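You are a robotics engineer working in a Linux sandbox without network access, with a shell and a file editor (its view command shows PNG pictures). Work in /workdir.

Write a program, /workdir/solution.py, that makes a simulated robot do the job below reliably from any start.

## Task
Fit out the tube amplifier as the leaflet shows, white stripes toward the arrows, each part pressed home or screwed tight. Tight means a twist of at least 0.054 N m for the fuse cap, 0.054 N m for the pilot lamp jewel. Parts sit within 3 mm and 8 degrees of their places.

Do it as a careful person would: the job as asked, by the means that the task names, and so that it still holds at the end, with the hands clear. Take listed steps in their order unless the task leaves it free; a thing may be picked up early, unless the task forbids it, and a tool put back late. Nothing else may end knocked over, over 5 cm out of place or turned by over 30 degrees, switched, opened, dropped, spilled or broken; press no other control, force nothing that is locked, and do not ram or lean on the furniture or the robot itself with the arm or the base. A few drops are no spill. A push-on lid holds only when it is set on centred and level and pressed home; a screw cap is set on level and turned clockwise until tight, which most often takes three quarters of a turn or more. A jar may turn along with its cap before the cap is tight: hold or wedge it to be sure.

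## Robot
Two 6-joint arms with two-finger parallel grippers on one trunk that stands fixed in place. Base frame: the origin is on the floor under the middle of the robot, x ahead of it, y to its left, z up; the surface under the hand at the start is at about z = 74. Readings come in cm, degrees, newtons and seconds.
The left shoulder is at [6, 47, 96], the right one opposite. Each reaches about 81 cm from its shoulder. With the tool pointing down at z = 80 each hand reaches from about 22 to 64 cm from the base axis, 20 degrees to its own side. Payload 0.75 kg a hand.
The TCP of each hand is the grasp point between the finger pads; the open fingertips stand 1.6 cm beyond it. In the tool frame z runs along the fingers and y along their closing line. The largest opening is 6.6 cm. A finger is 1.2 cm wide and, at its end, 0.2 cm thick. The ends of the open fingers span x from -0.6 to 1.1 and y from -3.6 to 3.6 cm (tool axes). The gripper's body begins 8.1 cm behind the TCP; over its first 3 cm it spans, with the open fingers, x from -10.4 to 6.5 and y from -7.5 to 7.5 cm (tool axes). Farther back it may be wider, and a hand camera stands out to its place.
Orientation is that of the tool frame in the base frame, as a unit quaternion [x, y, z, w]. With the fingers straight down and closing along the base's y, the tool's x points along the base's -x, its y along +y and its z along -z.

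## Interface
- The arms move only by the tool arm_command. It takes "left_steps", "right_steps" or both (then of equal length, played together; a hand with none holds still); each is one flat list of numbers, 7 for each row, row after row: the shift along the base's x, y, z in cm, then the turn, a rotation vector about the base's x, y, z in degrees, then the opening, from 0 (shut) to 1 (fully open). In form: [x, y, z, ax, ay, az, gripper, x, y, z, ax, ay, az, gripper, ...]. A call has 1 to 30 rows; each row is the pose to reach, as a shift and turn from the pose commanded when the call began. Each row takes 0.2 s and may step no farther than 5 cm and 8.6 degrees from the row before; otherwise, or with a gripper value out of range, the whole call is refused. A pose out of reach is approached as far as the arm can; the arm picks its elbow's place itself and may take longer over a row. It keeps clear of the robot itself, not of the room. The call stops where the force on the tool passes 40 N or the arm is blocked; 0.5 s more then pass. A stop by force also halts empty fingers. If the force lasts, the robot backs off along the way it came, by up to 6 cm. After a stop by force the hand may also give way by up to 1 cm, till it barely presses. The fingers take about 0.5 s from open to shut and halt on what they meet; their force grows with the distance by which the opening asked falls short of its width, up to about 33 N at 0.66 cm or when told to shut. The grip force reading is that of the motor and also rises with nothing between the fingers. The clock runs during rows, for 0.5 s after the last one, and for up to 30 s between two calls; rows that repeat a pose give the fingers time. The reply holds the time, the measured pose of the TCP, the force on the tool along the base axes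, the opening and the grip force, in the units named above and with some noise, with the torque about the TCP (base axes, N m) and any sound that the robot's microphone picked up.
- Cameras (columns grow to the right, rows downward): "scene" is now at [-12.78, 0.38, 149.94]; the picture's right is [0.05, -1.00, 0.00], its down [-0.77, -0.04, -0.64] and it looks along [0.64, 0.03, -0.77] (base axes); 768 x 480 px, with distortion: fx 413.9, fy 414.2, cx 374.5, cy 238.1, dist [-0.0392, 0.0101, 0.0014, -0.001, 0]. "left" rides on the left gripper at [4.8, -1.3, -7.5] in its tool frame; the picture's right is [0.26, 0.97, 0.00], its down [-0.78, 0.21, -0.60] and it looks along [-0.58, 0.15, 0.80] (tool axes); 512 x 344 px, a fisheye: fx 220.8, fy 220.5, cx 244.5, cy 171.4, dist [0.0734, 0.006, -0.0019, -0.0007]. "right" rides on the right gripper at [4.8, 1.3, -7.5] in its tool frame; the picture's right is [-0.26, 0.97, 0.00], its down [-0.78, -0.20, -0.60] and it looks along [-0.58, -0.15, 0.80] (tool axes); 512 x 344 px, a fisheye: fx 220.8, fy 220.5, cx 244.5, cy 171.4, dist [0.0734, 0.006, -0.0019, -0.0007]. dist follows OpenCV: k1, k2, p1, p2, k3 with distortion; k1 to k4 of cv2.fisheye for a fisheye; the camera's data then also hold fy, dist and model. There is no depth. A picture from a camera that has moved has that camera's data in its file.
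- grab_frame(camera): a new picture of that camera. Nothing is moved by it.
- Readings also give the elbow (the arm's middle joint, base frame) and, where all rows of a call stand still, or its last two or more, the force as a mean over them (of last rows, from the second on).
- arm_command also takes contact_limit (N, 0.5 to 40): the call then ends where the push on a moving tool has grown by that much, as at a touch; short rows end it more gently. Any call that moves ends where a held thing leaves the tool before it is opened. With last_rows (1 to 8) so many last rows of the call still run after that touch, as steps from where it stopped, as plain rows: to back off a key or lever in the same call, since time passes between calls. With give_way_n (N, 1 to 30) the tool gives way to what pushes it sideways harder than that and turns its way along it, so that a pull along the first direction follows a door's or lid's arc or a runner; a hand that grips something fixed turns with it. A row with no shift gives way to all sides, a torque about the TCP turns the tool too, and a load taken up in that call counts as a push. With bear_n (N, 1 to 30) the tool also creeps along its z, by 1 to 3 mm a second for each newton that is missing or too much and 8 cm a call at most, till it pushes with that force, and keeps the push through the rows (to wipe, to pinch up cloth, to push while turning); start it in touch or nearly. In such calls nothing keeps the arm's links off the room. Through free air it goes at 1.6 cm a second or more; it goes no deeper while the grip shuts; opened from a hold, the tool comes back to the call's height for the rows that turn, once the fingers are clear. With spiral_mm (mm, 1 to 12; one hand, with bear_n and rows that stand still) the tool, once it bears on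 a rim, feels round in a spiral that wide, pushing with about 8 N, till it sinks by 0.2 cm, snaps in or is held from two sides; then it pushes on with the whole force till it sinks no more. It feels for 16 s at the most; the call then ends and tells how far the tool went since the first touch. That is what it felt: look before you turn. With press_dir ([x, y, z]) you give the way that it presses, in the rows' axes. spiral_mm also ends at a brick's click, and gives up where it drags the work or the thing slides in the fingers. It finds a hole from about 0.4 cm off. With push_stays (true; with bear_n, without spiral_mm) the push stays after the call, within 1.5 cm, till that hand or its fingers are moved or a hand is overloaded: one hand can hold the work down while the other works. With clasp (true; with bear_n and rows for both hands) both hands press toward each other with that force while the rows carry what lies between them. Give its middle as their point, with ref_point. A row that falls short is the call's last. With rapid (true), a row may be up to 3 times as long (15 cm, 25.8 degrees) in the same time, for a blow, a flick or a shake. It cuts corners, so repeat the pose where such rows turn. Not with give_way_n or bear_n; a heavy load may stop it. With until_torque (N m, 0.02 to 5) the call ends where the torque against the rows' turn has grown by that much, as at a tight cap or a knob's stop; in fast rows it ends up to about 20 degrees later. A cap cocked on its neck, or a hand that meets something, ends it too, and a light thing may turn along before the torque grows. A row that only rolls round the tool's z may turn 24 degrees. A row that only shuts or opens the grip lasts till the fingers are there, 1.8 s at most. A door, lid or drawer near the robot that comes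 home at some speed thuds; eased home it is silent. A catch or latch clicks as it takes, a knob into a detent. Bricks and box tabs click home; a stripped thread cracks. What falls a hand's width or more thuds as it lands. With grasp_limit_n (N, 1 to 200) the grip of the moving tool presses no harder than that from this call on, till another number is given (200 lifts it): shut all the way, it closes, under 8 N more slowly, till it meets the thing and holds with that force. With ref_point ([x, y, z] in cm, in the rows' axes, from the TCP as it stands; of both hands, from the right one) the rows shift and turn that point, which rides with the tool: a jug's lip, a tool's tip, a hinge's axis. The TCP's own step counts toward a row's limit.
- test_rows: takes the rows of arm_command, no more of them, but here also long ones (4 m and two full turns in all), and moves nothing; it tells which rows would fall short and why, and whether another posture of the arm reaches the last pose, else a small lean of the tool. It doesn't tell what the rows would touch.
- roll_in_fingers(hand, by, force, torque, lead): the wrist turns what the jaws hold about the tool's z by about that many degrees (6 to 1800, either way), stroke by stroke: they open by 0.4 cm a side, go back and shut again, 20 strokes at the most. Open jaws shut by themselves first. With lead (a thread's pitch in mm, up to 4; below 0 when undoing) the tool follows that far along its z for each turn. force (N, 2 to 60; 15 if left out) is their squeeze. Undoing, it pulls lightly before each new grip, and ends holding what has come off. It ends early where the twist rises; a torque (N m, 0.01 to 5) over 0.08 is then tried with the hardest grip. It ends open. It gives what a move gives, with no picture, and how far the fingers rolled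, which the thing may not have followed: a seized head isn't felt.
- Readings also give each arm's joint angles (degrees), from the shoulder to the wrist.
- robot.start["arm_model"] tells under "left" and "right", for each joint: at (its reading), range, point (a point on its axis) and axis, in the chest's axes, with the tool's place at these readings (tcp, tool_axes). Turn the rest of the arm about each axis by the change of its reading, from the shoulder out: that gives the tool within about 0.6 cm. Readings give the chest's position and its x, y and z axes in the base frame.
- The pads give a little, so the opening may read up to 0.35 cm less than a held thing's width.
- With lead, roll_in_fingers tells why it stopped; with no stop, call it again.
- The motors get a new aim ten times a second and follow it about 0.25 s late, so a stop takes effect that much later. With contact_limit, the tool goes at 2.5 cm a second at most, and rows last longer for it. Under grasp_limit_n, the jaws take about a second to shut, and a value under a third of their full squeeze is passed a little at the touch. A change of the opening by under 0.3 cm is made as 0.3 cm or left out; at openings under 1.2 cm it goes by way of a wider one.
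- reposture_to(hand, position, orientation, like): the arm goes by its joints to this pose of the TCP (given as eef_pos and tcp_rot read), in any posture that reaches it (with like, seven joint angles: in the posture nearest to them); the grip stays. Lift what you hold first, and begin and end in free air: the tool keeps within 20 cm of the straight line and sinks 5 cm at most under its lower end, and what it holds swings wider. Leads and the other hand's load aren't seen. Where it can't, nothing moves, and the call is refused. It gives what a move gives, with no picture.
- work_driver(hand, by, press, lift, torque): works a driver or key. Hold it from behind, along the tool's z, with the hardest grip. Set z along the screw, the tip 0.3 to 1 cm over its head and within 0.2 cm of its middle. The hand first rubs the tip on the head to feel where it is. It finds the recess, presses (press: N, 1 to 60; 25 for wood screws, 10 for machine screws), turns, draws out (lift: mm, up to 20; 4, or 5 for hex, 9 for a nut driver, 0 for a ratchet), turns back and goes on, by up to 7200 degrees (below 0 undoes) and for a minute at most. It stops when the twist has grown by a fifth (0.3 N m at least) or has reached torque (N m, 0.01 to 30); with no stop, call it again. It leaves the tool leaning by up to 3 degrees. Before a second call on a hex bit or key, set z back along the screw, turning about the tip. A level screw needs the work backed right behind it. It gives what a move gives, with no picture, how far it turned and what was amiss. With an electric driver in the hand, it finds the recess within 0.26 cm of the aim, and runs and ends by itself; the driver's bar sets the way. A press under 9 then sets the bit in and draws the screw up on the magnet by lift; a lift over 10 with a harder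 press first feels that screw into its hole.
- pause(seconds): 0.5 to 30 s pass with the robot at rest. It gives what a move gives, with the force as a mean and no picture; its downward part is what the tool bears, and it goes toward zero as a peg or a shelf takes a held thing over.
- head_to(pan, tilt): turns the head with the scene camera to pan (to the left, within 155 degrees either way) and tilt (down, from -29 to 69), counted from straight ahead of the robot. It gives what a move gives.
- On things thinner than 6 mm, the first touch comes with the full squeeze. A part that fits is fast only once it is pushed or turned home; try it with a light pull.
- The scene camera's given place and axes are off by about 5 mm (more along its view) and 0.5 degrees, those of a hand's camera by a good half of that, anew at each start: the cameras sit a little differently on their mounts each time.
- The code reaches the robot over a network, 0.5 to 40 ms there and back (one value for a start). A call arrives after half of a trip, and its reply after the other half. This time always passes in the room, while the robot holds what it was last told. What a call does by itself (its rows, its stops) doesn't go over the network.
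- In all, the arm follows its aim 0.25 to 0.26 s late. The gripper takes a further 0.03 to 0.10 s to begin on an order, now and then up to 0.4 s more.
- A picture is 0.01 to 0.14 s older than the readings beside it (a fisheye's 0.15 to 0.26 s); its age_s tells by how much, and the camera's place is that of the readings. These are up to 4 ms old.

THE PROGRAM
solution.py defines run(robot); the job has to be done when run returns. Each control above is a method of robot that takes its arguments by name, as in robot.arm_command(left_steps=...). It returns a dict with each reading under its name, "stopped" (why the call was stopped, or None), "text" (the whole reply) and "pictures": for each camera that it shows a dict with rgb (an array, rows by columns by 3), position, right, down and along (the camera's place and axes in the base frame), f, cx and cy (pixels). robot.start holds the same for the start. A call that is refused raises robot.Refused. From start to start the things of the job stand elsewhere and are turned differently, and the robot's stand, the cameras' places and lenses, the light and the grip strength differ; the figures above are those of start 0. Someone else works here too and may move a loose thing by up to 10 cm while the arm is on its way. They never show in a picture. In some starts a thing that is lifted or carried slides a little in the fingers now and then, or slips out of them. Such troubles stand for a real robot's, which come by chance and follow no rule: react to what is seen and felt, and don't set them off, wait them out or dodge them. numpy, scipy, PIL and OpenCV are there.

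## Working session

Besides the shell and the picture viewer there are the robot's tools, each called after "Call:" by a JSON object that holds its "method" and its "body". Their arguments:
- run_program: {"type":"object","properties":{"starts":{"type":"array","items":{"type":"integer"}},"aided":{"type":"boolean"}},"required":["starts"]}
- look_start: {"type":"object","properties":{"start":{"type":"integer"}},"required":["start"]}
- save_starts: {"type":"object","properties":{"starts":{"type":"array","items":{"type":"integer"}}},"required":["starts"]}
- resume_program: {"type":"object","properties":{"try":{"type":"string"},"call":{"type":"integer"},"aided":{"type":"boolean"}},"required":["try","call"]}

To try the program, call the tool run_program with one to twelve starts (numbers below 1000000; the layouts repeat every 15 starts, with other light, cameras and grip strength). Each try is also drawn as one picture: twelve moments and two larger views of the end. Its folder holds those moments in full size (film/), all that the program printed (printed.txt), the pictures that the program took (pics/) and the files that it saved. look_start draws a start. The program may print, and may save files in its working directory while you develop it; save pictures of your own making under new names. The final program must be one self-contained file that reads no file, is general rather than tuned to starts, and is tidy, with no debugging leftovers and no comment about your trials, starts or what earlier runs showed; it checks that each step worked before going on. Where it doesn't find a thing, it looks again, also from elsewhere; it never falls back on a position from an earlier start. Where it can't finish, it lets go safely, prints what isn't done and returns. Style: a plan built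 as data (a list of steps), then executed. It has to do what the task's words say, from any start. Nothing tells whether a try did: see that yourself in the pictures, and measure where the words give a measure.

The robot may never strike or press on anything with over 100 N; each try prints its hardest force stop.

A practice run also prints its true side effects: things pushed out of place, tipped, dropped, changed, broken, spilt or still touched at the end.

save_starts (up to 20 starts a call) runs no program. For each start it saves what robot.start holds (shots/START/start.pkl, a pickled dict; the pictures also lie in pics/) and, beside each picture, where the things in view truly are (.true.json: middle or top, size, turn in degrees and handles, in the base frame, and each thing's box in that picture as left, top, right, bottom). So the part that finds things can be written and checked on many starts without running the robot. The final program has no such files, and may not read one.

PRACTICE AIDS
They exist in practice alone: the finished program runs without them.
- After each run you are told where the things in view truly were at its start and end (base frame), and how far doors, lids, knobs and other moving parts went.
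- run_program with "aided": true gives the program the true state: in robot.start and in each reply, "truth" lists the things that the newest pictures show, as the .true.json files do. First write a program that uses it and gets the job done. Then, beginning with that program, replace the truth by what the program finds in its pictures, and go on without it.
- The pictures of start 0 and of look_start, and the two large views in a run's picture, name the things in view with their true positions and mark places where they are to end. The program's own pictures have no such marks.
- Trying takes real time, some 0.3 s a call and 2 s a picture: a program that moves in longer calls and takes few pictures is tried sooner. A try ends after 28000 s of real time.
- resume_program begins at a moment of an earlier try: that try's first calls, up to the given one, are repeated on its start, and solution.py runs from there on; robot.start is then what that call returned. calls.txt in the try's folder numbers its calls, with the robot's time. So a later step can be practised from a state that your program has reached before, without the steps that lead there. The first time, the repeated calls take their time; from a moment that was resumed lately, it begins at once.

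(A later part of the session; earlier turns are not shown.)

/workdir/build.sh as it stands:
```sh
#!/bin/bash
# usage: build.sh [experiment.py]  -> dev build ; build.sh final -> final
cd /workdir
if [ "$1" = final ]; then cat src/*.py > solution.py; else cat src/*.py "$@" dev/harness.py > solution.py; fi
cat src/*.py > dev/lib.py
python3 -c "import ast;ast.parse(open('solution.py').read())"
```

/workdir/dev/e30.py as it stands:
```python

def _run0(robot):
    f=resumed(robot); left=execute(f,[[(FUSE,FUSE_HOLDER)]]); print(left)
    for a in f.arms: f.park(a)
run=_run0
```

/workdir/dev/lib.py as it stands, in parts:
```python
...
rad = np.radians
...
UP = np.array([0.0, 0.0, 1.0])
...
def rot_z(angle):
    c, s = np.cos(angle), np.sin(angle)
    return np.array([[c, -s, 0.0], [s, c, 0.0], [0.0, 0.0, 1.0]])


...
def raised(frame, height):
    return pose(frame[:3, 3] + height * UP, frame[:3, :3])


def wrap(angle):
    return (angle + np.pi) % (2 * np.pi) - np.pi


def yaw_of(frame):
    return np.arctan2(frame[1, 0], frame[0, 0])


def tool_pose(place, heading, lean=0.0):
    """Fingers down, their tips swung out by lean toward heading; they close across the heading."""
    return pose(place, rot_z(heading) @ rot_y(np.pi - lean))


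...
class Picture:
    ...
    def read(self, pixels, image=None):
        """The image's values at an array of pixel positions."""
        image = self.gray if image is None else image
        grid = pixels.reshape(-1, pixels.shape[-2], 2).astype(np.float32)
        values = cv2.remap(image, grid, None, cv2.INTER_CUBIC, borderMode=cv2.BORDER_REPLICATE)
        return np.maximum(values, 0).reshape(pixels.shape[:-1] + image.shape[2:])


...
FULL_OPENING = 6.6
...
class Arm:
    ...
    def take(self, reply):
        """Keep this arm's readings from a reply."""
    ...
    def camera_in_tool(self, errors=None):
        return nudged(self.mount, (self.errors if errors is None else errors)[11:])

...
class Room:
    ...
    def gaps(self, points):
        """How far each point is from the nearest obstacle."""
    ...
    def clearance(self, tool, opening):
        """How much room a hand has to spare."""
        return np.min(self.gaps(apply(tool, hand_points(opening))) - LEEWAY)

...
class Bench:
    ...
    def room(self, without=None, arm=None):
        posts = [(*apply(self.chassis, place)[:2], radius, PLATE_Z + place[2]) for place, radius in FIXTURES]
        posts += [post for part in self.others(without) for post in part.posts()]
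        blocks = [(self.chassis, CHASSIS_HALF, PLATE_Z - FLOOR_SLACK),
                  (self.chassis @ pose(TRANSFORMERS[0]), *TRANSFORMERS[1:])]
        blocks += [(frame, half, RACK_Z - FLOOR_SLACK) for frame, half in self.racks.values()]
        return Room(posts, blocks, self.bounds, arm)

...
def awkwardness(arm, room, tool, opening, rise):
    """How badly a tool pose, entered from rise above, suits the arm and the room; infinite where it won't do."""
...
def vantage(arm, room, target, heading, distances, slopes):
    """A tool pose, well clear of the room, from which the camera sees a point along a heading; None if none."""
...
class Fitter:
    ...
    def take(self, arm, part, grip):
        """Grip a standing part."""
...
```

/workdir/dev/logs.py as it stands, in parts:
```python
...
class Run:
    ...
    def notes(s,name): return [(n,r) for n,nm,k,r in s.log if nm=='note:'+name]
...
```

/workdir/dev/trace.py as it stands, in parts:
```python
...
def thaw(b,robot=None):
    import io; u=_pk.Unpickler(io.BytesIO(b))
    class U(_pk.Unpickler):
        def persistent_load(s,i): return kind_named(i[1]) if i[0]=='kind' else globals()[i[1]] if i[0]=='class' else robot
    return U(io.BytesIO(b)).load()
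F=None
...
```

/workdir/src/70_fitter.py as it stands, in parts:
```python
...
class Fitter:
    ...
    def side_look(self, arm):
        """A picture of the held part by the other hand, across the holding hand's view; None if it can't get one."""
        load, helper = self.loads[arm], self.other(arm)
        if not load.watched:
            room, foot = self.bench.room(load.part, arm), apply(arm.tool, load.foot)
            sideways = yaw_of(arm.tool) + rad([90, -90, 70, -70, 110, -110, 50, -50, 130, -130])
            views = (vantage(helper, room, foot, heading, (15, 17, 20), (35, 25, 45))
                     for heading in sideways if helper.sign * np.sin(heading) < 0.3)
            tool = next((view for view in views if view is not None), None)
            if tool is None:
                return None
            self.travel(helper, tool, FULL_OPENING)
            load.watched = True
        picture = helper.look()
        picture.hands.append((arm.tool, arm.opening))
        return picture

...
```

Call:
{"method": "resume_program", "body": {"try": "027_start62", "call": 275, "aided": true}}

```text
start 62: the program ran to its end; ended at 762 s after 205 calls; force stops 0; side effects: none; picture: runs/029_start62/film.png
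truly, at the start (base frame, cm): amplifier chassis middle [55.7, 9.6, 80.1], turned -84.0 degrees; power tube middle [65.2, 48.9, 80.2], turned -90.0 degrees; power tube middle [63.0, 42.9, 80.2], turned -145.0 degrees; power tube middle [60.8, 36.9, 80.2], turned -110.0 degrees; power tube middle [59.6, 51.0, 80.2], turned -55.0 degrees; rectifier tube middle [67.1, -25.9, 81.0], turned -124.0 degrees; plug-in capacitor middle [68.2, -19.2, 79.2], turned -69.0 degrees; plug-in capacitor middle [66.1, -32.0, 79.2], turned -149.0 degrees; preamp tube middle [57.4, 45.0, 78.3], turned -130.0 degrees; tube shield middle [31.3, 26.9, 77.1], turned -89.0 degrees; control knob middle [29.6, -8.5, 75.0], turned -93.0 degrees; preamp tube middle [55.2, 38.9, 78.3], turned -70.0 degrees; tube shield middle [37.3, 33.5, 77.1], turned -96.0 degrees; control knob middle [28.7, -15.3, 75.0], turned -65.0 degrees; preamp tube middle [49.9, 40.8, 78.3], turned -100.0 degrees; tube shield middle [32.2, 44.4, 77.1], turned -59.0 degrees
truly, at the end (base frame, cm): amplifier chassis middle [55.7, 9.6, 80.1], turned -84.0 degrees; power tube middle [56.8, 6.8, 85.3], turned -85.0 degrees; power tube middle [55.0, 24.1, 85.3], turned -79.0 degrees; power tube middle [55.6, 18.3, 85.3], turned -84.0 degrees; power tube middle [56.2, 12.5, 85.3], turned -84.0 degrees; rectifier tube middle [57.4, 1.0, 86.0], turned -80.0 degrees; plug-in capacitor middle [52.3, -3.0, 84.3], turned -84.0 degrees; plug-in capacitor middle [58.0, -4.8, 84.3], turned -83.0 degrees; preamp tube middle [57.4, 45.0, 78.3], turned -130.0 degrees; tube shield middle [31.3, 26.9, 77.1], turned -89.0 degrees; control knob middle [29.6, -8.5, 75.0], turned -93.0 degrees; preamp tube middle [55.2, 38.9, 78.3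], turned -70.0 degrees; tube shield middle [37.3, 33.5, 77.1], turned -96.0 degrees; control knob middle [28.7, -15.3, 75.0], turned -65.0 degrees; preamp tube middle [49.9, 40.8, 78.3], turned -100.0 degrees; tube shield middle [32.2, 44.4, 77.1], turned -59.0 degrees
hield', [37.4, 33.2]), ('shield', [32.5, 44.2]), ('knob', [34.7, -20.5]), ('knob', [28.6, -15.3]), ('knob', [29.5, -8.5]), ('fuse c', [48.8, -16.1]), ('jewel', [38.0, 47.7])]
[100] ===== fuse (5.8, -4.4)
fit: no fuse is to be seen
[126] survey 18 [55.44  9.23] [('shield', [31.4, 26.7]), ('shield', [37.4, 33.2]), ('shield', [32.4, 44.2]), ('knob', [34.7, -20.5]), ('knob', [28.5, -15.4]), ('knob', [29.5, -8.5]), ('fuse c', [48.8, -16.1]), ('jewel', [38.0, 47.7])]
[126] ===== fuse (5.8, -4.4)
fit: no fuse is to be seen
[152] survey 18 [55.44  9.23] [('shield', [31.3, 26.7]), ('shield', [37.3, 33.2]), ('shield', [32.4, 44.1]), ('knob', [34.7, -20.6]), ('knob', [28.6, -15.4]), ('knob', [29.5, -8.6]), ('fuse c', [48.9, -16.1]), ('jewel', [37.9, 47.6])]
[152] ===== fuse (5.8, -4.4)
fit: no fuse is to be seen
[178] survey 18 [55.44  9.23] [('shield', [31.4, 26.7]), ('shield', [37.4, 33.2]), ('shield', [32.4, 44.1]), ('knob', [34.7, -20.5]), ('knob', [28.6, -15.4]), ('knob', [29.5, -8.6]), ('fuse c', [48.9, -16.1]), ('jewel', [37.9, 47.7])]
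[178] ===== fuse (5.8, -4.4)
fit: no fuse is to be seen
[204] survey 18 [55.44  9.23] [('shield', [31.3, 26.7]), ('shield', [37.4, 33.2]), ('shield', [32.4, 44.2]), ('knob', [34.7, -20.5]), ('knob', [28.6, -15.4]), ('knob', [29.5, -8.6]), ('fuse c', [48.9, -16.1]), ('jewel', [37.9, 47.7])]
[(Kind(name='fuse', hull=[(0.29, 0), (0.29, 3.25)], rings=[(0.29, 0), (0.29, 0.72), (0.29, 2.5), (0.29, 3.25)], solids=[[(0.29, 0), (0.29, 0.72)], [(0.29, 2.5), (0.29, 3.25)]], probe=((-1, 0, 0), [(np.float64(0.1), np.float64(0.0), 2.0), (np.float64(6.123233995736766e-18), np.float64(0.1), 2.0), (np.float64(-0.1), np.float64(1.2246467991473533e-17), 2.0), (np.float64(-1.8369701987210297e-17), np.float64(-0.1), 2.0), (0, 0, 2.0)], [(np.float64(1.3), np.float64(0.0), 2.0), (np.float64(0.9192388155425119), np.float64(0.9192388155425117), 2.0), (np.float64(7.960204194457797e-17), np.float64(1.3), 2.0), (np.float64(-0.9192388155425117), np.float64(0.9192388155425119), 2.0), (np.float64(-1.3), np.float64(1.5920408388915593e-16), 2.0), (np.float64(-0.919238815542512), np.float64(-0.9192388155425117), 2.0), (np.float64(-2.3880612583373386e-16), np.float64(-1.3), 2.0), (np.float64(0.9192388155425116), np.float64(-0.919238815542512), 2.0)]), stand=74.4, grips=(2.85,), rim=2.1, home=0.0, clarity=0.65, stripe=None, fastening='loose', short=0.6, lean=np.float64(0.3490658503988659), tint=None, hole=0.39), (5.8, -4.4, 2.1))]
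real time 297, cpu 36, calls 205
```

```bash
cd /workdir && head -30 runs/029_start62/printed.txt | cut -c1-220; sed -i 's/; print(left)/; print(len(left),"left")/' dev/e30.py; cat > dev/t37.py <<'E'
from logs import *
import time
exec(open('/workdir/dev/trace.py').read().split('F=None')[0])
R=Run(sys.argv[1]); n=int(sys.argv[2]); F=thaw([r for m,r in R.notes('snap') if m<=n][-1][1])
for a in F.arms: a.take([r for m,r in R.replies.items() if m<=n and 'left_eef_pos' in r][-1])
helper,arm=F.arms if sys.argv[3]=='right' else F.arms[::-1]
W=[r for m,r in R.notes('view') if m<=n][-1][1]; foot=W[:3,3]; room=F.bench.room(None,arm); room0=F.bench.room()
print('holder',arm.tool[:3,3],'heading',np.degrees(wrap(yaw_of(arm.tool)+np.pi)),'foot',foot)
for h in yaw_of(arm.tool) + rad([90, -90, 70, -70, 110, -110, 50, -50, 130, -130]):
    if helper.sign*np.sin(h)>=.3: continue
    print('heading %.0f'%np.degrees(wrap(h)))
    for distance, slope, askew in itertools.product((15,20,24), rad((35,25,15)), rad([12])):
        tool = tool_pose([0, 0, 0], h, rad(54) - slope + askew)
        eye = foot + distance * (np.sin(slope) * UP - np.cos(slope) * rot_z(h)[:, 0])
        tool[:3, 3] = eye - tool[:3, :3] @ helper.camera_in_tool()[:3, 3]
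        print('  ',distance,round(np.degrees(slope)),'sight %.1f %.1f'%tuple(r.gaps(np.linspace(foot, eye, 20)[2:]).min() for r in(room,room0)),'awk %.1f'%awkwardness(helper, room0, raised(tool, -1), FULL_OPENING, 6),np.array([room.clearance(raised(tool, rise), FULL_OPENING) for rise in (-1, 5, 10, 15)]),'%.1f'%room0.clearance(raised(tool,-1),FULL_OPENING))
E
cd dev; python3 t37.py 028_start60 16 right
```

```text
[0] ===== fuse (5.8, -4.4)
[0] choose right [ 61.47 -22.01  74.4 ] cost 1.4 h 2.9 lean 36 head -30 turn 60  
[2]  locate 1 True 0.57 [ 61.57 -21.86] TRUE d [ 0.16 -0.21  0.  ] yaw -15 tilt 0
[4]  locate 1 True 0.54 [ 61.68 -21.93] TRUE d [ 0.08 -0.32  0.  ] yaw -15 tilt 0
[4]  locate 2 True 0.52 [ 61.67 -21.93] TRUE d [ 0.08 -0.31  0.  ] yaw -15 tilt 0
[7]  lower h -0.05 off [ 0.03 -0.03] rot [-0.1 -0.3  0.1] F [-5.7, -2.4, 4.4]
[8]  took opening 0.49 of 0.58 pad off [ 0.08 -0.07 -0.02]
[11]  view None fits 0.38 0.56 moved [-0.52 -0.24  0.43]  marks [10] at [ 6.05 -4.86  5.02] yaw 144.8 tilt [-0.1  0.7] TRUE d [-0.17  0.52 -0.42] yaw 45 tilt 0
[14]  view None fits 0.34 0.38 moved [-0.5  -0.39  0.43]  marks [12] at [ 5.76 -4.26  3.45] yaw 144.9 tilt [ 0.2 -0.2] TRUE d [-0.32  0.47 -0.35] yaw 45 tilt 1
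[23]  lower h 0.97 off [0.25 0.24] rot [ 0.2 -0.   0. ] F [-9.3, -11.8, 6.6]
[27]  view None fits 0.32 0.33 moved [-0.57 -0.25  0.41]  marks [12] at [ 5.78 -4.47  3.68] yaw 144.6 tilt [0.1 0.1] TRUE d [-0.17  0.46 -0.38] yaw 44 tilt 1
[35]  lower h 0.95 off [ 0.26 -0.09] rot [-0.2  0.1 -0.2] F [-6.9, -10.3, 8.6]
[40]  view None fits 0.26 0.40 moved [-0.55 -0.24  0.16]  marks [12] at [ 5.8  -4.43  3.33] yaw 144.7 tilt [ 0.8 -1.4] TRUE d [-0.18  0.52 -0.13] yaw 44 tilt 1
[46]  lower h 1.70 off [0.05 0.03] rot [ 3.2 -2.3  1. ] F [14.6, 20.4, -1.1]
[50]  view None fits 0.43 0.43 moved [-0.64 -0.3   0.09]  marks [10] at [ 5.87 -4.44  3.67] yaw 144.4 tilt [-0.2  0.4] TRUE d [-0.24  0.63 -0.07] yaw 44 tilt 1
[65]  lower h 0.66 off [0.16 0.25] rot [-0.6 -0.1 -0.1] F [-3.0, -4.8, 6.9]
[68]  END fit 0.26 [-0.01 -0.04 -0.36] tilt 0.9 marks 10 TRUE d [-0.85  2.67 -0.1 ] yaw 6 tilt 90
[70]  END fit 0.20 [ 0.   -0.01  0.01] tilt 0.6 marks 9 TRUE d [-0.85  2.67 -0.1 ] yaw 6 tilt 90
[72]  END fit 0.19 [-0.    0.01  0.03] tilt 0.5 marks 9 TRUE d [-0.85  2.67 -0.1 ] yaw 6 tilt 90
fit: the fuse is not to be seen in its seat
[100] survey 18 [55.44  9.23] [('shield', [31.4, 26.7]), ('shield', [37.4, 33.2]), ('shield', [32.5, 44.2]), ('knob', [34.7, -20.5]), ('knob', [28.6, -15.3]), ('knob', [29.5, -8.5]), ('fuse c', [48.8, -16.1]), ('jewel', 
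[100] ===== fuse (5.8, -4.4)
fit: no fuse is to be seen
[126] survey 18 [55.44  9.23] [('shield', [31.4, 26.7]), ('shield', [37.4, 33.2]), ('shield', [32.4, 44.2]), ('knob', [34.7, -20.5]), ('knob', [28.5, -15.4]), ('knob', [29.5, -8.5]), ('fuse c', [48.8, -16.1]), ('jewel', 
[126] ===== fuse (5.8, -4.4)
fit: no fuse is to be seen
[152] survey 18 [55.44  9.23] [('shield', [31.3, 26.7]), ('shield', [37.3, 33.2]), ('shield', [32.4, 44.1]), ('knob', [34.7, -20.6]), ('knob', [28.6, -15.4]), ('knob', [29.5, -8.6]), ('fuse c', [48.9, -16.1]), ('jewel', 
[152] ===== fuse (5.8, -4.4)
fit: no fuse is to be seen
[178] survey 18 [55.44  9.23] [('shield', [31.4, 26.7]), ('shield', [37.4, 33.2]), ('shield', [32.4, 44.1]), ('knob', [34.7, -20.5]), ('knob', [28.6, -15.4]), ('knob', [29.5, -8.6]), ('fuse c', [48.9, -16.1]), ('jewel', 
holder [42.79  3.15 87.04] heading 24.588327779294644 foot [43.21  3.25 82.74]
heading -65
   15 35 sight 1.2 2.1 awk inf [-1.63 -1.52 -1.4  -1.31] -0.3
   15 25 sight 1.9 1.9 awk inf [-1.51 -1.34 -1.27 -1.38] -0.5
   15 15 sight 1.7 1.7 awk inf [-1.53 -1.32 -1.34 -1.29] -0.6
   20 35 sight 1.2 2.5 awk 0.4 [-1.38 -1.38 -1.23 -0.52] 1.4
   20 25 sight 2.3 2.3 awk 2.2 [-1.11 -0.67 -0.47 -0.67] 2.1
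   20 15 sight 2.1 2.1 awk inf [0.52 0.14 0.09 0.14] 1.7
   24 35 sight 1.2 2.9 awk 0.3 [-0.14  1.47  1.56  3.16] 3.6
   24 25 sight 2.7 2.7 awk 1.9 [1.1  2.93 2.92 3.14] 3.3
   24 15 sight 2.5 2.5 awk 3.0 [3.74 3.91 3.89 3.91] 3.7
heading -85
   15 35 sight 2.1 2.1 awk inf [-1.57 -1.57 -1.35 -1.31] -1.3
   15 25 sight 2.0 2.0 awk inf [-1.55 -1.48 -1.54 -1.18] -1.3
   15 15 sight 1.8 1.8 awk inf [-1.83 -0.9  -1.21 -0.97] -1.8
   20 35 sight 2.6 2.6 awk inf [-1.59 -1.35 -0.03  1.45] -1.2
   20 25 sight 2.4 2.4 awk inf [-0.99  0.4   1.    1.65] -1.0
   20 15 sight 2.2 2.2 awk inf [-1.17  0.47  1.78  1.62] -1.2
   24 35 sight 3.0 3.0 awk 0.6 [-0.05  0.38  2.96  4.52] 0.4
   24 25 sight 2.8 2.8 awk inf [-1.16  3.    4.26 30.2 ] -1.2
   24 15 sight 2.6 2.6 awk inf [-1.45  0.63 22.85 27.85] -1.4
heading -45
   15 35 sight -0.2 2.0 awk 0.9 [-1.65 -1.65 -1.6  -1.65] 1.6
   15 25 sight 1.4 1.9 awk inf [-1.55 -1.62 -1.46 -1.36] 2.4
   15 15 sight 1.7 1.7 awk inf [-1.45 -1.4  -1.13 -1.27] 2.0
   20 35 sight -0.1 2.5 awk 0.8 [-1.67 -1.29 -1.4   0.3 ] 4.7
   20 25 sight 1.4 2.3 awk inf [-1.23 -1.27 -1.28 -0.86] 9.2
   20 15 sight 2.1 2.1 awk inf [-0.39 -1.11 -0.92 -1.11] 4.1
   24 35 sight -0.2 2.8 awk 0.6 [-1.09 -0.49  0.14  3.27] 13.9
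   24 25 sight 1.5 2.6 awk inf [0.56 1.48 1.46 2.65] 14.2
   24 15 sight 2.4 2.4 awk inf [3.08 2.51 2.4  2.51] 7.2
heading -105
   15 35 sight 1.0 1.0 awk inf [-1.7  -1.58 -1.33 -1.34] -1.3
   15 25 sight 0.2 0.2 awk inf [-1.64 -1.59 -1.26 -1.22] -1.6
   15 15 sight -0.5 -0.5 awk inf [-1.66 -1.36 -1.39 -1.16] -1.7
   20 35 sight 0.9 0.9 awk 0.4 [-1.54 -1.2   0.29  0.47] 0.5
   20 25 sight -0.3 -0.3 awk inf [-1.03 -0.65  1.41  0.99] -0.9
   20 15 sight -0.7 -0.7 awk inf [-1.37  0.04  1.64  1.83] -1.4
   24 35 sight 0.9 0.9 awk 0.2 [-1.14 -0.37  3.28  3.09] 0.9
   24 25 sight -0.2 -0.2 awk 1.9 [ 0.16  2.92  4.43 30.2 ] 0.2
   24 15 sight -0.8 -0.8 awk inf [-0.86  2.01 22.85 27.85] -0.9
heading -25
   15 35 sight -1.0 2.0 awk 0.3 [-1.76 -1.65 -1.53 -1.7 ] 4.0
   15 25 sight 0.4 1.8 awk 1.7 [-1.74 -1.74 -1.53 -1.45] 3.3
   15 15 sight 1.6 1.6 awk 2.6 [-1.55 -1.37 -1.62 -1.44] 2.5
   20 35 sight -1.1 2.4 awk 0.3 [-1.51 -1.39 -1.43 -1.39] 14.0
   20 25 sight 0.5 2.2 awk 1.4 [-1.35 -1.31 -1.36 -0.93] 9.1
   20 15 sight 2.0 2.0 awk 2.3 [-1.31 -0.37 -0.4  -0.37] 5.7
   24 35 sight -0.9 2.8 awk 0.2 [-1.5  -1.4  -1.27 -0.02] 16.4
   24 25 sight 0.4 2.5 awk 1.1 [0.64 0.71 0.77 1.66] 14.2
   24 15 sight 2.3 2.3 awk 2.0 [2.07 2.26 2.17 2.26] 11.4
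```

```bash
cd /workdir && python3 - <<'E'
def sub(f,a,b,cnt=1):
    t=open(f).read(); assert t.count(a)>=1,(f,a); assert cnt==0 or t.count(a)==cnt,(f,a,t.count(a)); open(f,'w').write(t.replace(a,b))
F='src/70_fitter.py'
sub(F,'''            views = (vantage(helper, room, foot, heading, (15, 17, 20), (35, 25, 45))
                     for heading in sideways if helper.sign * np.sin(heading) < 0.3)
''','''            views = (vantage(helper, room, foot, heading, [distance], (28, 20, 36, 14))
                     for distance in (19, 22, 25, 28) for heading in sideways if helper.sign * np.sin(heading) < 0.3)
''')
sub(F,"rad([90, -90, 70, -70, 110, -110, 50, -50, 130, -130])","np.outer(rad([90, 75, 105, 60, 120, 45, 135]), [1, -1]).ravel()")
E
./build.sh dev/trace.py dev/st.py dev/e30.py
```

```text
(no output)
```

Call:
{"method": "resume_program", "body": {"try": "027_start62", "call": 275, "aided": true}}

```text
start 62: the program ran to its end; ended at 510 s after 45 calls; force stops 0; side effects: none; picture: runs/030_start62/film.png
truly, at the start (base frame, cm): amplifier chassis middle [55.7, 9.6, 80.1], turned -84.0 degrees; power tube middle [65.2, 48.9, 80.2], turned -90.0 degrees; power tube middle [63.0, 42.9, 80.2], turned -145.0 degrees; power tube middle [60.8, 36.9, 80.2], turned -110.0 degrees; power tube middle [59.6, 51.0, 80.2], turned -55.0 degrees; rectifier tube middle [67.1, -25.9, 81.0], turned -124.0 degrees; plug-in capacitor middle [68.2, -19.2, 79.2], turned -69.0 degrees; plug-in capacitor middle [66.1, -32.0, 79.2], turned -149.0 degrees; preamp tube middle [57.4, 45.0, 78.3], turned -130.0 degrees; tube shield middle [31.3, 26.9, 77.1], turned -89.0 degrees; control knob middle [29.6, -8.5, 75.0], turned -93.0 degrees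; preamp tube middle [55.2, 38.9, 78.3], turned -70.0 degrees; tube shield middle [37.3, 33.5, 77.1], turned -96.0 degrees; control knob middle [28.7, -15.3, 75.0], turned -65.0 degrees; preamp tube middle [49.9, 40.8, 78.3], turned -100.0 degrees; tube shield middle [32.2, 44.4, 77.1], turned -59.0 degrees
truly, at the end (base frame, cm): amplifier chassis middle [55.7, 9.6, 80.1], turned -84.0 degrees; glass fuse middle [53.1, 3.7, 81.2], turned -41.0 degrees; power tube middle [56.8, 6.8, 85.3], turned -85.0 degrees; power tube middle [55.0, 24.1, 85.3], turned -79.0 degrees; power tube middle [55.6, 18.3, 85.3], turned -84.0 degrees; power tube middle [56.2, 12.5, 85.3], turned -84.0 degrees; rectifier tube middle [57.4, 1.0, 86.0], turned -80.0 degrees; plug-in capacitor middle [52.3, -3.0, 84.3], turned -84.0 degrees; plug-in capacitor middle [58.0, -4.8, 84.3], turned -83.0 degrees; preamp tube middle [57.4, 45.0, 78.3], turned -130.0 degrees; tube shield middle [31.3, 26.9, 77.1], turned -89.0 degrees; control knob middle [29.6, -8.5, 75.0], turned -93.0 degrees; preamp tube middle [55.2, 38.9, 78.3], turned -70.0 degrees; tube shield middle [37.3, 33.5, 77.1], turned -96.0 degrees; control knob middle [28.7, -15.3, 75.0], turned -65.0 degrees; preamp tube middle [49.9, 40.8, 78.3], turned -100.0 degrees
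[0] ===== fuse (5.8, -4.4)
[0] choose right [ 61.47 -22.01  74.4 ] cost 1.4 h 2.9 lean 36 head -30 turn 60  
[2]  locate 1 True 0.59 [ 61.61 -21.9 ] TRUE d [ 0.12 -0.25  0.  ] yaw -15 tilt 0
[4]  locate 1 True 0.52 [ 61.7  -21.95] TRUE d [ 0.06 -0.34  0.  ] yaw -15 tilt 0
[4]  locate 2 True 0.56 [ 61.69 -21.95] TRUE d [ 0.06 -0.33  0.  ] yaw -15 tilt 0
[7]  lower h -0.09 off [-0.09 -0.04] rot [-0.1  0.  -0.6] F [-8.3, -7.1, 4.3]
[8]  took opening 0.49 of 0.58 pad off [-0.1  -0.   -0.09]
[11]  view None fits 0.49 0.52 moved [-0.07 -0.04 -0.07]  marks [12] at [ 5.84 -4.41  4.5 ] yaw 144.9 tilt [0.  0.2] TRUE d [ 0.02 -0.13  0.1 ] yaw 45 tilt 0
[15]  view None fits 0.38 0.46 moved [-0.63 -0.26  0.08] own 0.37 0.45 marks [16, 21] at [ 5.99 -4.97  3.86] yaw 145.0 tilt [-1.9  4.4] TRUE d [-0.14  0.33 -0.36] yaw 44 tilt 0
[24]  lower h 1.62 off [0.08 0.1 ] rot [0.  0.1 0.2] F [2.5, 3.6, 8.9]
[29]  view None fits 0.36 0.46 moved [-1.02 -0.46  0.57] own 0.20 0.54 marks [9, None] at [ 6.   -4.85  4.17] yaw 144.5 tilt [-0.1  1.7] TRUE d [-0.3   0.73 -0.57] yaw 44 tilt 5
[39]  lower h 0.08 off [ 0.34 -0.1 ] rot [-0.4  0.1  0.2] F [-6.0, -10.8, 3.8]
[43]  END fit 0.38 [ 0.   -0.    0.03] tilt 0.3 marks None TRUE d [-0.2  1.2  0. ] yaw 43 tilt 0
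0 left
real time 76, cpu 2, calls 45
```

Call:
{"method": "resume_program", "body": {"try": "027_start60", "call": 291, "aided": true}}

```text
start 60: the program ran to its end; ended at 517 s after 31 calls; force stops 0; side effects: none; picture: runs/031_start60/film.png
truly, at the start (base frame, cm): amplifier chassis middle [47.4, 8.9, 80.1], turned -89.0 degrees; power tube middle [66.8, 47.5, 80.2], turned -79.0 degrees; power tube middle [65.8, 41.1, 80.2], turned -134.0 degrees; power tube middle [64.9, 34.8, 80.2], turned -99.0 degrees; power tube middle [60.8, 48.3, 80.2], turned -44.0 degrees; rectifier tube middle [69.7, -23.5, 81.0], turned -112.0 degrees; plug-in capacitor middle [69.3, -16.7, 79.2], turned -57.0 degrees; plug-in capacitor middle [70.1, -29.7, 79.2], turned -137.0 degrees; preamp tube middle [59.9, 42.0, 78.3], turned -119.0 degrees; tube shield middle [28.8, 26.9, 77.1], turned -113.0 degrees; control knob middle [34.4, -13.6, 75.0], turned -103.0 degrees; preamp tube middle [58.9, 35.7, 78.3], turned -59.0 degrees; tube shield middle [46.5, 42.5, 77.1], turned -65.0 degrees; control knob middle [53.8, -27.0, 75.0], turned -65.0 degrees; preamp tube middle [53.4, 36.5, 78.3], turned -89.0 degrees; tube shield middle [42.9, 31.2, 77.1], turned -113.0 degrees
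truly, at the end (base frame, cm): amplifier chassis middle [47.4, 8.9, 80.1], turned -89.0 degrees; glass fuse middle [43.0, 3.0, 81.2], turned -86.0 degrees; power tube middle [48.2, 11.8, 85.3], turned -89.0 degrees; power tube middle [48.0, 23.4, 85.3], turned -86.0 degrees; power tube middle [48.1, 17.6, 85.3], turned -89.0 degrees; power tube middle [48.3, 6.0, 85.3], turned -86.0 degrees; rectifier tube middle [48.4, 0.2, 86.0], turned -90.0 degrees; plug-in capacitor middle [43.0, -3.4, 84.3], turned -90.0 degrees; plug-in capacitor middle [48.5, -5.6, 84.3], turned -88.0 degrees; preamp tube middle [59.9, 42.0, 78.3], turned -119.0 degrees; tube shield middle [28.8, 26.9, 77.1], turned -113.0 degrees; control knob middle [34.4, -13.6, 75.0], turned -103.0 degrees; preamp tube middle [58.9, 35.7, 78.3], turned -59.0 degrees; tube shield middle [46.5, 42.5, 77.1], turned -65.0 degrees; control knob middle [53.8, -27.0, 75.0], turned -65.0 degrees; preamp tube middle [53.4, 36.5, 78.3], turned -89.0 degrees
[0] ===== fuse (5.8, -4.4)
[0] choose right [ 63.41 -20.36  74.4 ] cost 0.5 h 2.9 lean 24 head 24 turn 0  
[2]  locate 1 True 0.64 [ 63.7  -20.42] TRUE d [ 0.12 -0.23  0.  ] yaw 2 tilt 0
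[5]  locate 1 True 0.60 [ 63.71 -20.41] TRUE d [ 0.13 -0.25  0.  ] yaw 2 tilt 0
[5]  locate 2 True 0.61 [ 63.7  -20.41] TRUE d [ 0.13 -0.24  0.  ] yaw 2 tilt 0
[8]  lower h 0.10 off [0.05 0.04] rot [0.3 0.2 0.1] F [-5.6, -2.2, 3.3]
[9]  took opening 0.49 of 0.58 pad off [0.09 0.04 0.09]
[13]  view None fits 0.50 0.53 moved [-0.01  0.05 -0.01]  marks [25] at [ 5.8  -4.38  4.65] yaw 89.0 tilt [0.5 0.3] TRUE d [ 0.02 -0.12 -0.05] yaw 3 tilt 0
[17]  view None fits 0.57 0.56 moved [ 0.08  0.05 -0.08] own 0.49 0.63 marks [28, 18] at [ 5.89 -4.45  3.45] yaw 89.1 tilt [-0.3  0.1] TRUE d [-0.07 -0.25 -0.05] yaw 3 tilt 1
[25]  lower h 0.08 off [0.03 0.06] rot [-0.7 -0.3 -0.1] F [-0.3, 0.8, 5.7]
[29]  END fit 0.55 [ 0.02 -0.03  0.12] tilt 1.3 marks None TRUE d [ 0.02 -0.1   0.  ] yaw 3 tilt 0
0 left
real time 52, cpu 2, calls 31
```

```bash
cd /workdir; ls; ls src dev; wc -l src/*; cat build.sh; cat src/10_base.py src/20_chassis.py
```

```text
build.sh
dev
pics
runs
shots
solution.py
src
start0
v
dev:
aid.py
ba.pkl
ba.py
ba2.pkl
band.py
benches.pkl
cal.pkl
cal.py
cal2.py
cal3.py
cam.py
ds.py
e1.py
e10.py
e11.py
e12.py
e13.py
e14.py
e15.py
e16.py
e17.py
e2.py
e3.py
e30.py
e4.py
e5.py
e6.py
e7.py
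e8.py
e9.py
go_on.py
harness.py
kin.py
lamp.pkl
lib.py
logs.py
mont.py
mosaic.py
sh.py
shape.pkl
shape.py
src_027
st.py
state.py
sum.py
sv.py
t1.py
t10.py
t11.py
t12.py
t13.py
t14.py
t15.py
t16.py
t17.py
t18.py
t19.py
t2.py
t20.py
t21.py
t22.py
t23.py
t24.py
t25.py
t3.py
t30.py
t31.py
t32.py
t33.py
t34.py
t35.py
t36.py
t37.py
t4.py
t5.py
t6.py
t7.py
t8.py
t9.py
trace.py
xlib.py
xlib2.py

src:
10_base.py
20_chassis.py
25_parts.py
30_arm.py
40_room.py
50_bench.py
60_planning.py
70_fitter.py
80_plan.py
  162 src/10_base.py
  150 src/20_chassis.py
  337 src/25_parts.py
  287 src/30_arm.py
   90 src/40_room.py
  143 src/50_bench.py
  179 src/60_planning.py
  448 src/70_fitter.py
   51 src/80_plan.py
 1847 total
#!/bin/bash
# usage: build.sh [experiment.py]  -> dev build ; build.sh final -> final
cd /workdir
if [ "$1" = final ]; then cat src/*.py > solution.py; else cat src/*.py "$@" dev/harness.py > solution.py; fi
cat src/*.py > dev/lib.py
python3 -c "import ast;ast.parse(open('solution.py').read())"
"""Fit out the tube amplifier as its leaflet shows.

Lengths are in cm, angles in radians unless a name says otherwise. Poses are 4 x 4 matrices.
"""
import itertools
import re
from dataclasses import dataclass, field, replace

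import cv2
import numpy as np
from scipy.ndimage import gaussian_filter, maximum_filter1d
from scipy.optimize import least_squares
from scipy.spatial import cKDTree
from scipy.spatial.transform import Rotation

rad = np.radians
norm = np.linalg.norm
UP = np.array([0.0, 0.0, 1.0])


class Trouble(Exception):
    """A step did not work out."""


# ---------------------------------------------------------------- geometry

def rot_z(angle):
    c, s = np.cos(angle), np.sin(angle)
    return np.array([[c, -s, 0.0], [s, c, 0.0], [0.0, 0.0, 1.0]])


def rot_y(angle):
    c, s = np.cos(angle), np.sin(angle)
    return np.array([[c, 0.0, s], [0.0, 1.0, 0.0], [-s, 0.0, c]])


def rot_vec(vector):
    return cv2.Rodrigues(np.array(vector, float))[0]


def vec_of(matrix):
    return Rotation.from_matrix(matrix).as_rotvec()


def pose(place=(0, 0, 0), turn=None):
    result = np.eye(4)
    result[:3, 3] = place
    if turn is not None:
        result[:3, :3] = turn
    return result


def inverse(frame):
    return pose(-frame[:3, :3].T @ frame[:3, 3], frame[:3, :3].T)


def apply(frame, points):
    return np.asarray(points, float) @ frame[:3, :3].T + frame[:3, 3]


def nudged(frame, step):
    """The frame shifted by step[:3] and turned about its own origin by step[3:]."""
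    return pose(frame[:3, 3] + step[:3], rot_vec(step[3:]) @ frame[:3, :3])


def difference(frame, origin):
    """The step that nudges origin into frame."""
    return np.r_[frame[:3, 3] - origin[:3, 3], vec_of(frame[:3, :3] @ origin[:3, :3].T)]


def raised(frame, height):
    return pose(frame[:3, 3] + height * UP, frame[:3, :3])


def wrap(angle):
    return (angle + np.pi) % (2 * np.pi) - np.pi


def yaw_of(frame):
    return np.arctan2(frame[1, 0], frame[0, 0])


def tool_pose(place, heading, lean=0.0):
    """Fingers down, their tips swung out by lean toward heading; they close across the heading."""
    return pose(place, rot_z(heading) @ rot_y(np.pi - lean))


# ---------------------------------------------------------------- pictures

class Picture:
    """A camera's picture, with the best known pose of that camera (x right, y down, z along)."""

    def __init__(self, data):
        self.rgb = np.asarray(data["rgb"], np.float32)
        self.gray = self.rgb.mean(axis=2)
        self.focal = np.array([data["f"], data.get("fy", data["f"])])
        self.centre = np.array([data["cx"], data["cy"]])
        self.dist = np.array(data.get("dist", np.zeros(5)), float)
        self.fisheye = data.get("model") == "fisheye"
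        axes = np.array([data["right"], data["down"], data["along"]], float).T
        self.pose = pose(data["position"], Rotation.from_matrix(axes).as_matrix())
        self.hands = []

    def project(self, points, camera=None):
        camera = self.pose if camera is None else camera
        local = (np.asarray(points, float) - camera[:3, 3]) @ camera[:3, :3]
        k = self.dist
        if self.fisheye:
            radius = np.maximum(np.hypot(local[..., 0], local[..., 1]), 1e-9)
            angle = np.arctan2(radius, local[..., 2])
            a2 = np.minimum(angle * angle, 2.5)
            bent = angle * (1 + a2 * (k[0] + a2 * (k[1] + a2 * (k[2] + a2 * k[3]))))
            return local[..., :2] * (bent / radius)[..., None] * self.focal + self.centre
        depth = np.maximum(local[..., 2], 1e-3)
        x, y = local[..., 0] / depth, local[..., 1] / depth
        r2 = np.minimum(x * x + y * y, 4.0)
        radial = 1 + r2 * (k[0] + r2 * (k[1] + r2 * k[4]))
        bent = np.stack([x * radial + 2 * k[2] * x * y + k[3] * (r2 + 2 * x * x),
                         y * radial + 2 * k[3] * x * y + k[2] * (r2 + 2 * y * y)], -1)
        return bent * self.focal + self.centre

    def inside(self, pixels, margin=2):
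        height, width = self.gray.shape
        u, v = pixels[..., 0], pixels[..., 1]
        within = (u > margin) & (u < width - 1 - margin) & (v > margin) & (v < height - 1 - margin)
        if self.fisheye:
            within &= np.hypot(u - width / 2, v - height / 2) < 0.485 * width
        return within

    def ray(self, pixel):
        """The direction in which a pixel looks."""
        if self.fisheye:
            bent = (np.asarray(pixel) - self.centre) / self.focal
            angles = np.linspace(0, 1.5, 300)
            angle = np.interp(norm(bent), angles * np.polyval([*self.dist[3::-1], 1], angles ** 2), angles)
            return self.pose[:3, :3] @ np.r_[np.sin(angle) * bent / norm(bent), np.cos(angle)]
        flat = cv2.undistortPoints((np.array([[pixel]], float) - self.centre) / self.focal, np.eye(3), self.dist)
        return self.pose[:3, :3] @ np.r_[flat.ravel(), 1] / norm(np.r_[flat.ravel(), 1])

    def point_at(self, pixel, height):
        """The point at this height that a pixel shows."""
        ray = self.ray(pixel)
        return self.pose[:3, 3] + ray * (height - self.pose[2, 3]) / ray[2]

    def read(self, pixels, image=None):
        """The image's values at an array of pixel positions."""
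        image = self.gray if image is None else image
        grid = pixels.reshape(-1, pixels.shape[-2], 2).astype(np.float32)
        values = cv2.remap(image, grid, None, cv2.INTER_CUBIC, borderMode=cv2.BORDER_REPLICATE)
        return np.maximum(values, 0).reshape(pixels.shape[:-1] + image.shape[2:])


def summit(scores):
    """Where a score map peaks, as (column, row) from its middle, and how high; None at its border."""
    row, col = np.unravel_index(np.argmax(scores), scores.shape)
    if not (0 < row < scores.shape[0] - 1 and 0 < col < scores.shape[1] - 1):
        return None, 0.0
    fine = [(a - c) / (2 * (a - 2 * b + c) - 1e-9)
            for a, b, c in (scores[row, col - 1:col + 2], scores[row - 1:row + 2, col])]
    return np.array([col, row]) + fine - (np.array(scores.shape[::-1]) - 1) / 2, scores[row, col]


# ---------------------------------------------------------------- the chassis
# Its frame lies in the middle of the top plate: x to the right, y to the back, z up.

TABLE_Z = 74.0
PLATE_Z = TABLE_Z + 5.6
CHASSIS_HALF = (18.0, 11.5)
OCTALS = [(-14.5 + 5.8 * i, 1.0, 1.57) for i in range(6)] + [(12.2, -4.4, 1.57)]
NOVALS = [(x, -4.4, 1.0) for x in (-11.6, -5.8, 0.0)]
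FUSE_HOLDER = (5.8, -4.4, 2.1)
SHAFTS = [(x, -8.8, 1.4) for x in (2.5, 8.5, 14.5)]
LAMP = (-15.0, -9.0, 1.1)
MARKS = ([("octal", place) for place in OCTALS] + [("noval", place) for place in NOVALS]
         + [("arrow", (x, y - 2.225, 0)) for x, y, _ in OCTALS]
         + [("arrow", (x, y - 2.03, 0)) for x, y, _ in NOVALS]
         + [("dot", (x + 1.9 * np.sin(a), y + 1.9 * np.cos(a), 0))
            for x, y, _ in SHAFTS for a in rad(27 * np.arange(-5, 6))])
MARK_SCALE = 20


def mark_pattern(kind):
    """How a mark looks from above, at MARK_SCALE pixels a cm."""
    half = round(MARK_SCALE * {"octal": 1.15, "noval": 0.85, "arrow": 0.5, "dot": 0.35}[kind])
    size = 2 * half + 1
    line = (np.arange(4 * size) - (4 * size - 1) / 2) / (4 * MARK_SCALE)
    x, y = np.meshgrid(line, line)

    def holes(circle, radius, degrees):
        return np.any([np.hypot(x - circle * np.cos(a), y - circle * np.sin(a)) < radius
                       for a in rad(degrees)], axis=0)

    if kind == "octal":
        shade = np.where(np.hypot(x, y) < 1.55, 1.0, 0.4)
        shade[holes(0.87, 0.17, 22.5 + 45 * np.arange(8)) | (np.hypot(x, y) < 0.43)] = 0
        shade[(abs(x) < 0.13) & (y < 0) & (y > -0.55)] = 0
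    elif kind == "noval":
        shade = np.where(np.hypot(x, y) < 1.15, 1.0, 0.5)
        shade[holes(0.6, 0.09, 36 * np.arange(1, 10) - 90)] = 0
    elif kind == "arrow":
        shade = (y > -0.3) & (abs(x) < 0.7 * (0.3 - y))
    else:
        shade = np.hypot(x, y) < 0.11
    return cv2.resize(shade.astype(np.float32), (size, size), interpolation=cv2.INTER_AREA)


PATTERNS = {kind: mark_pattern(kind) for kind in ("octal", "noval", "arrow", "dot")}


def match_mark(picture, camera, kind, place, window):
    """How well a mark fits round its place, for a camera posed in the chassis frame; None if unseen."""
    pixels = picture.project(np.array(place) + np.array([[0, 0, 0], [0.1, 0, 0], [0, 0.1, 0]]), camera)
    sharpness = np.linalg.svd(10 * (pixels[1:] - pixels[0]))[1]
    if not picture.inside(pixels[0], 4) or sharpness[1] < (6.0 if kind in ("dot", "noval") else 2.0):
        return None
    pattern = cv2.GaussianBlur(PATTERNS[kind], (0, 0), 0.8 * MARK_SCALE / np.sqrt(sharpness.prod()),
                               borderType=cv2.BORDER_REPLICATE)
    half = len(pattern) // 2 + round(window * MARK_SCALE)
    line = np.arange(-half, half + 1) / MARK_SCALE
    x, y = np.meshgrid(line, line)
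    patch = picture.read(picture.project(np.stack([x, y, 0 * x], -1) + place, camera))
    return cv2.matchTemplate(patch, pattern, cv2.TM_CCOEFF_NORMED)


def slide_onto_marks(picture, camera, window):
    """The camera pose shifted level so that the large marks fit best."""
    votes = np.zeros((2 * round(window * MARK_SCALE) + 1,) * 2, np.float32)
    for kind, place in MARKS:
        scores = match_mark(picture, camera, kind, place, window) if kind in ("octal", "arrow") else None
        if scores is not None:
            slack = np.ones((1 + 2 * round(1.6 * window),) * 2)
            votes += cv2.dilate(np.clip(scores - 0.6, 0, 1), slack) * (2 if kind == "octal" else 1)
    shift, _ = summit(cv2.GaussianBlur(votes, (0, 0), 3))
    return camera if shift is None else nudged(camera, np.r_[-shift / MARK_SCALE, 0, 0, 0, 0])


@dataclass
class Fix:
    """A camera's pose in the chassis frame, as the marks in one picture give it."""
    camera: np.ndarray
    information: np.ndarray
    marks: int


def fix_on_chassis(picture, guess, spread, turn_spread, search=0.0, others=()):
    """Locate a camera by the marks on the chassis, from a guess that is good to about the spreads."""
    camera = slide_onto_marks(picture, guess, search) if search else guess
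    guess = camera
    hidden = hidden_by(picture, apply(picture.pose @ inverse(guess), [place for _, place in MARKS]), others)
    prior = np.r_[[1 / spread] * 3, [1 / turn_spread] * 3]
    for window in (0.9, 0.5, 0.3, 0.25) if turn_spread > rad(1) else (0.4, 0.25):
        places, pixels, large = [], [], 0
        for kind, place in itertools.compress(MARKS, ~hidden):
            if kind in ("noval", "dot") and window > 0.4:
                continue
            scores = match_mark(picture, camera, kind, place, window)
            shift, score = (None, 0) if scores is None else summit(scores)
            if score > (0.8 if kind == "dot" else 0.77):
                places.append(place)
                pixels.append(picture.project(place + np.r_[shift / MARK_SCALE, 0], camera))
                large += kind != "dot"
        if len(places) < 4 or large < 2:
            return None

        def misfit(step):
            seen = picture.project(places, nudged(guess, step)) - pixels
            return np.r_[seen.ravel() / 0.25, step * prior]

        fit = least_squares(misfit, difference(camera, guess), loss="soft_l1", x_scale=1 / prior)
        camera = nudged(guess, fit.x)
    good = norm(fit.fun[:-6].reshape(-1, 2), axis=1) < 3
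    if good.sum() < max(4, 0.6 * len(good)):
        return None
    return Fix(camera, fit.jac.T @ fit.jac, int(good.sum()))


def plan_view(picture, height, corner, size, step):
    """The picture as it lies on a level plane; rows run along x, columns along y."""
    x, y = np.meshgrid(*[corner[i] + step * np.arange(round(size[i] / step)) for i in (0, 1)], indexing="ij")
    return picture.read(picture.project(np.stack([x, y, height + 0 * x], -1)), picture.rgb)


def find_chassis(picture):
    """The chassis pose, from the pattern of its white sockets in the scene picture; None if unseen."""
    corner, step = np.array([20.0, -45.0]), 0.25
    light = np.log(plan_view(picture, PLATE_Z + 1.3, corner, (70, 90), step).min(axis=2) + 15)
    blobs = np.clip(cv2.GaussianBlur(light, (0, 0), 0.8 / step) - cv2.GaussianBlur(light, (0, 0), 2 / step), -1, 0.3)
    frame, score = best_placing([(blobs, place) for place in OCTALS + NOVALS], corner, step, rad(np.arange(0, 360, 2)))
    if score < 0.12:
        return None
    frame = raised(frame, PLATE_Z)
    fix = fix_on_chassis(picture, inverse(frame) @ picture.pose, 0.7, rad(1.1))
    if fix is None:
        return None
    found = picture.pose @ inverse(fix.camera)
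    return pose([*picture.point_at(picture.project(found[:3, 3]), PLATE_Z)[:2], PLATE_Z], rot_z(yaw_of(found)))


def best_placing(members, corner, step, yaws):
    """The level pose at which a pattern of places, each with its own score map, has the best mean score."""
    best = (None, -np.inf)
    for yaw in yaws:
        total = 0
        for scores, place in members:
            rows, columns = rot_z(yaw)[:2, :2] @ place[:2] / step
            total = total + cv2.warpAffine(scores, np.array([[1, 0, -columns], [0, 1, -rows]]), scores.shape[::-1])
        peak = np.unravel_index(np.argmax(total), total.shape)
        if total[peak] / len(members) > best[1]:
            best = pose([*(corner + step * np.array(peak)), 0], rot_z(yaw)), total[peak] / len(members)
    return best
```

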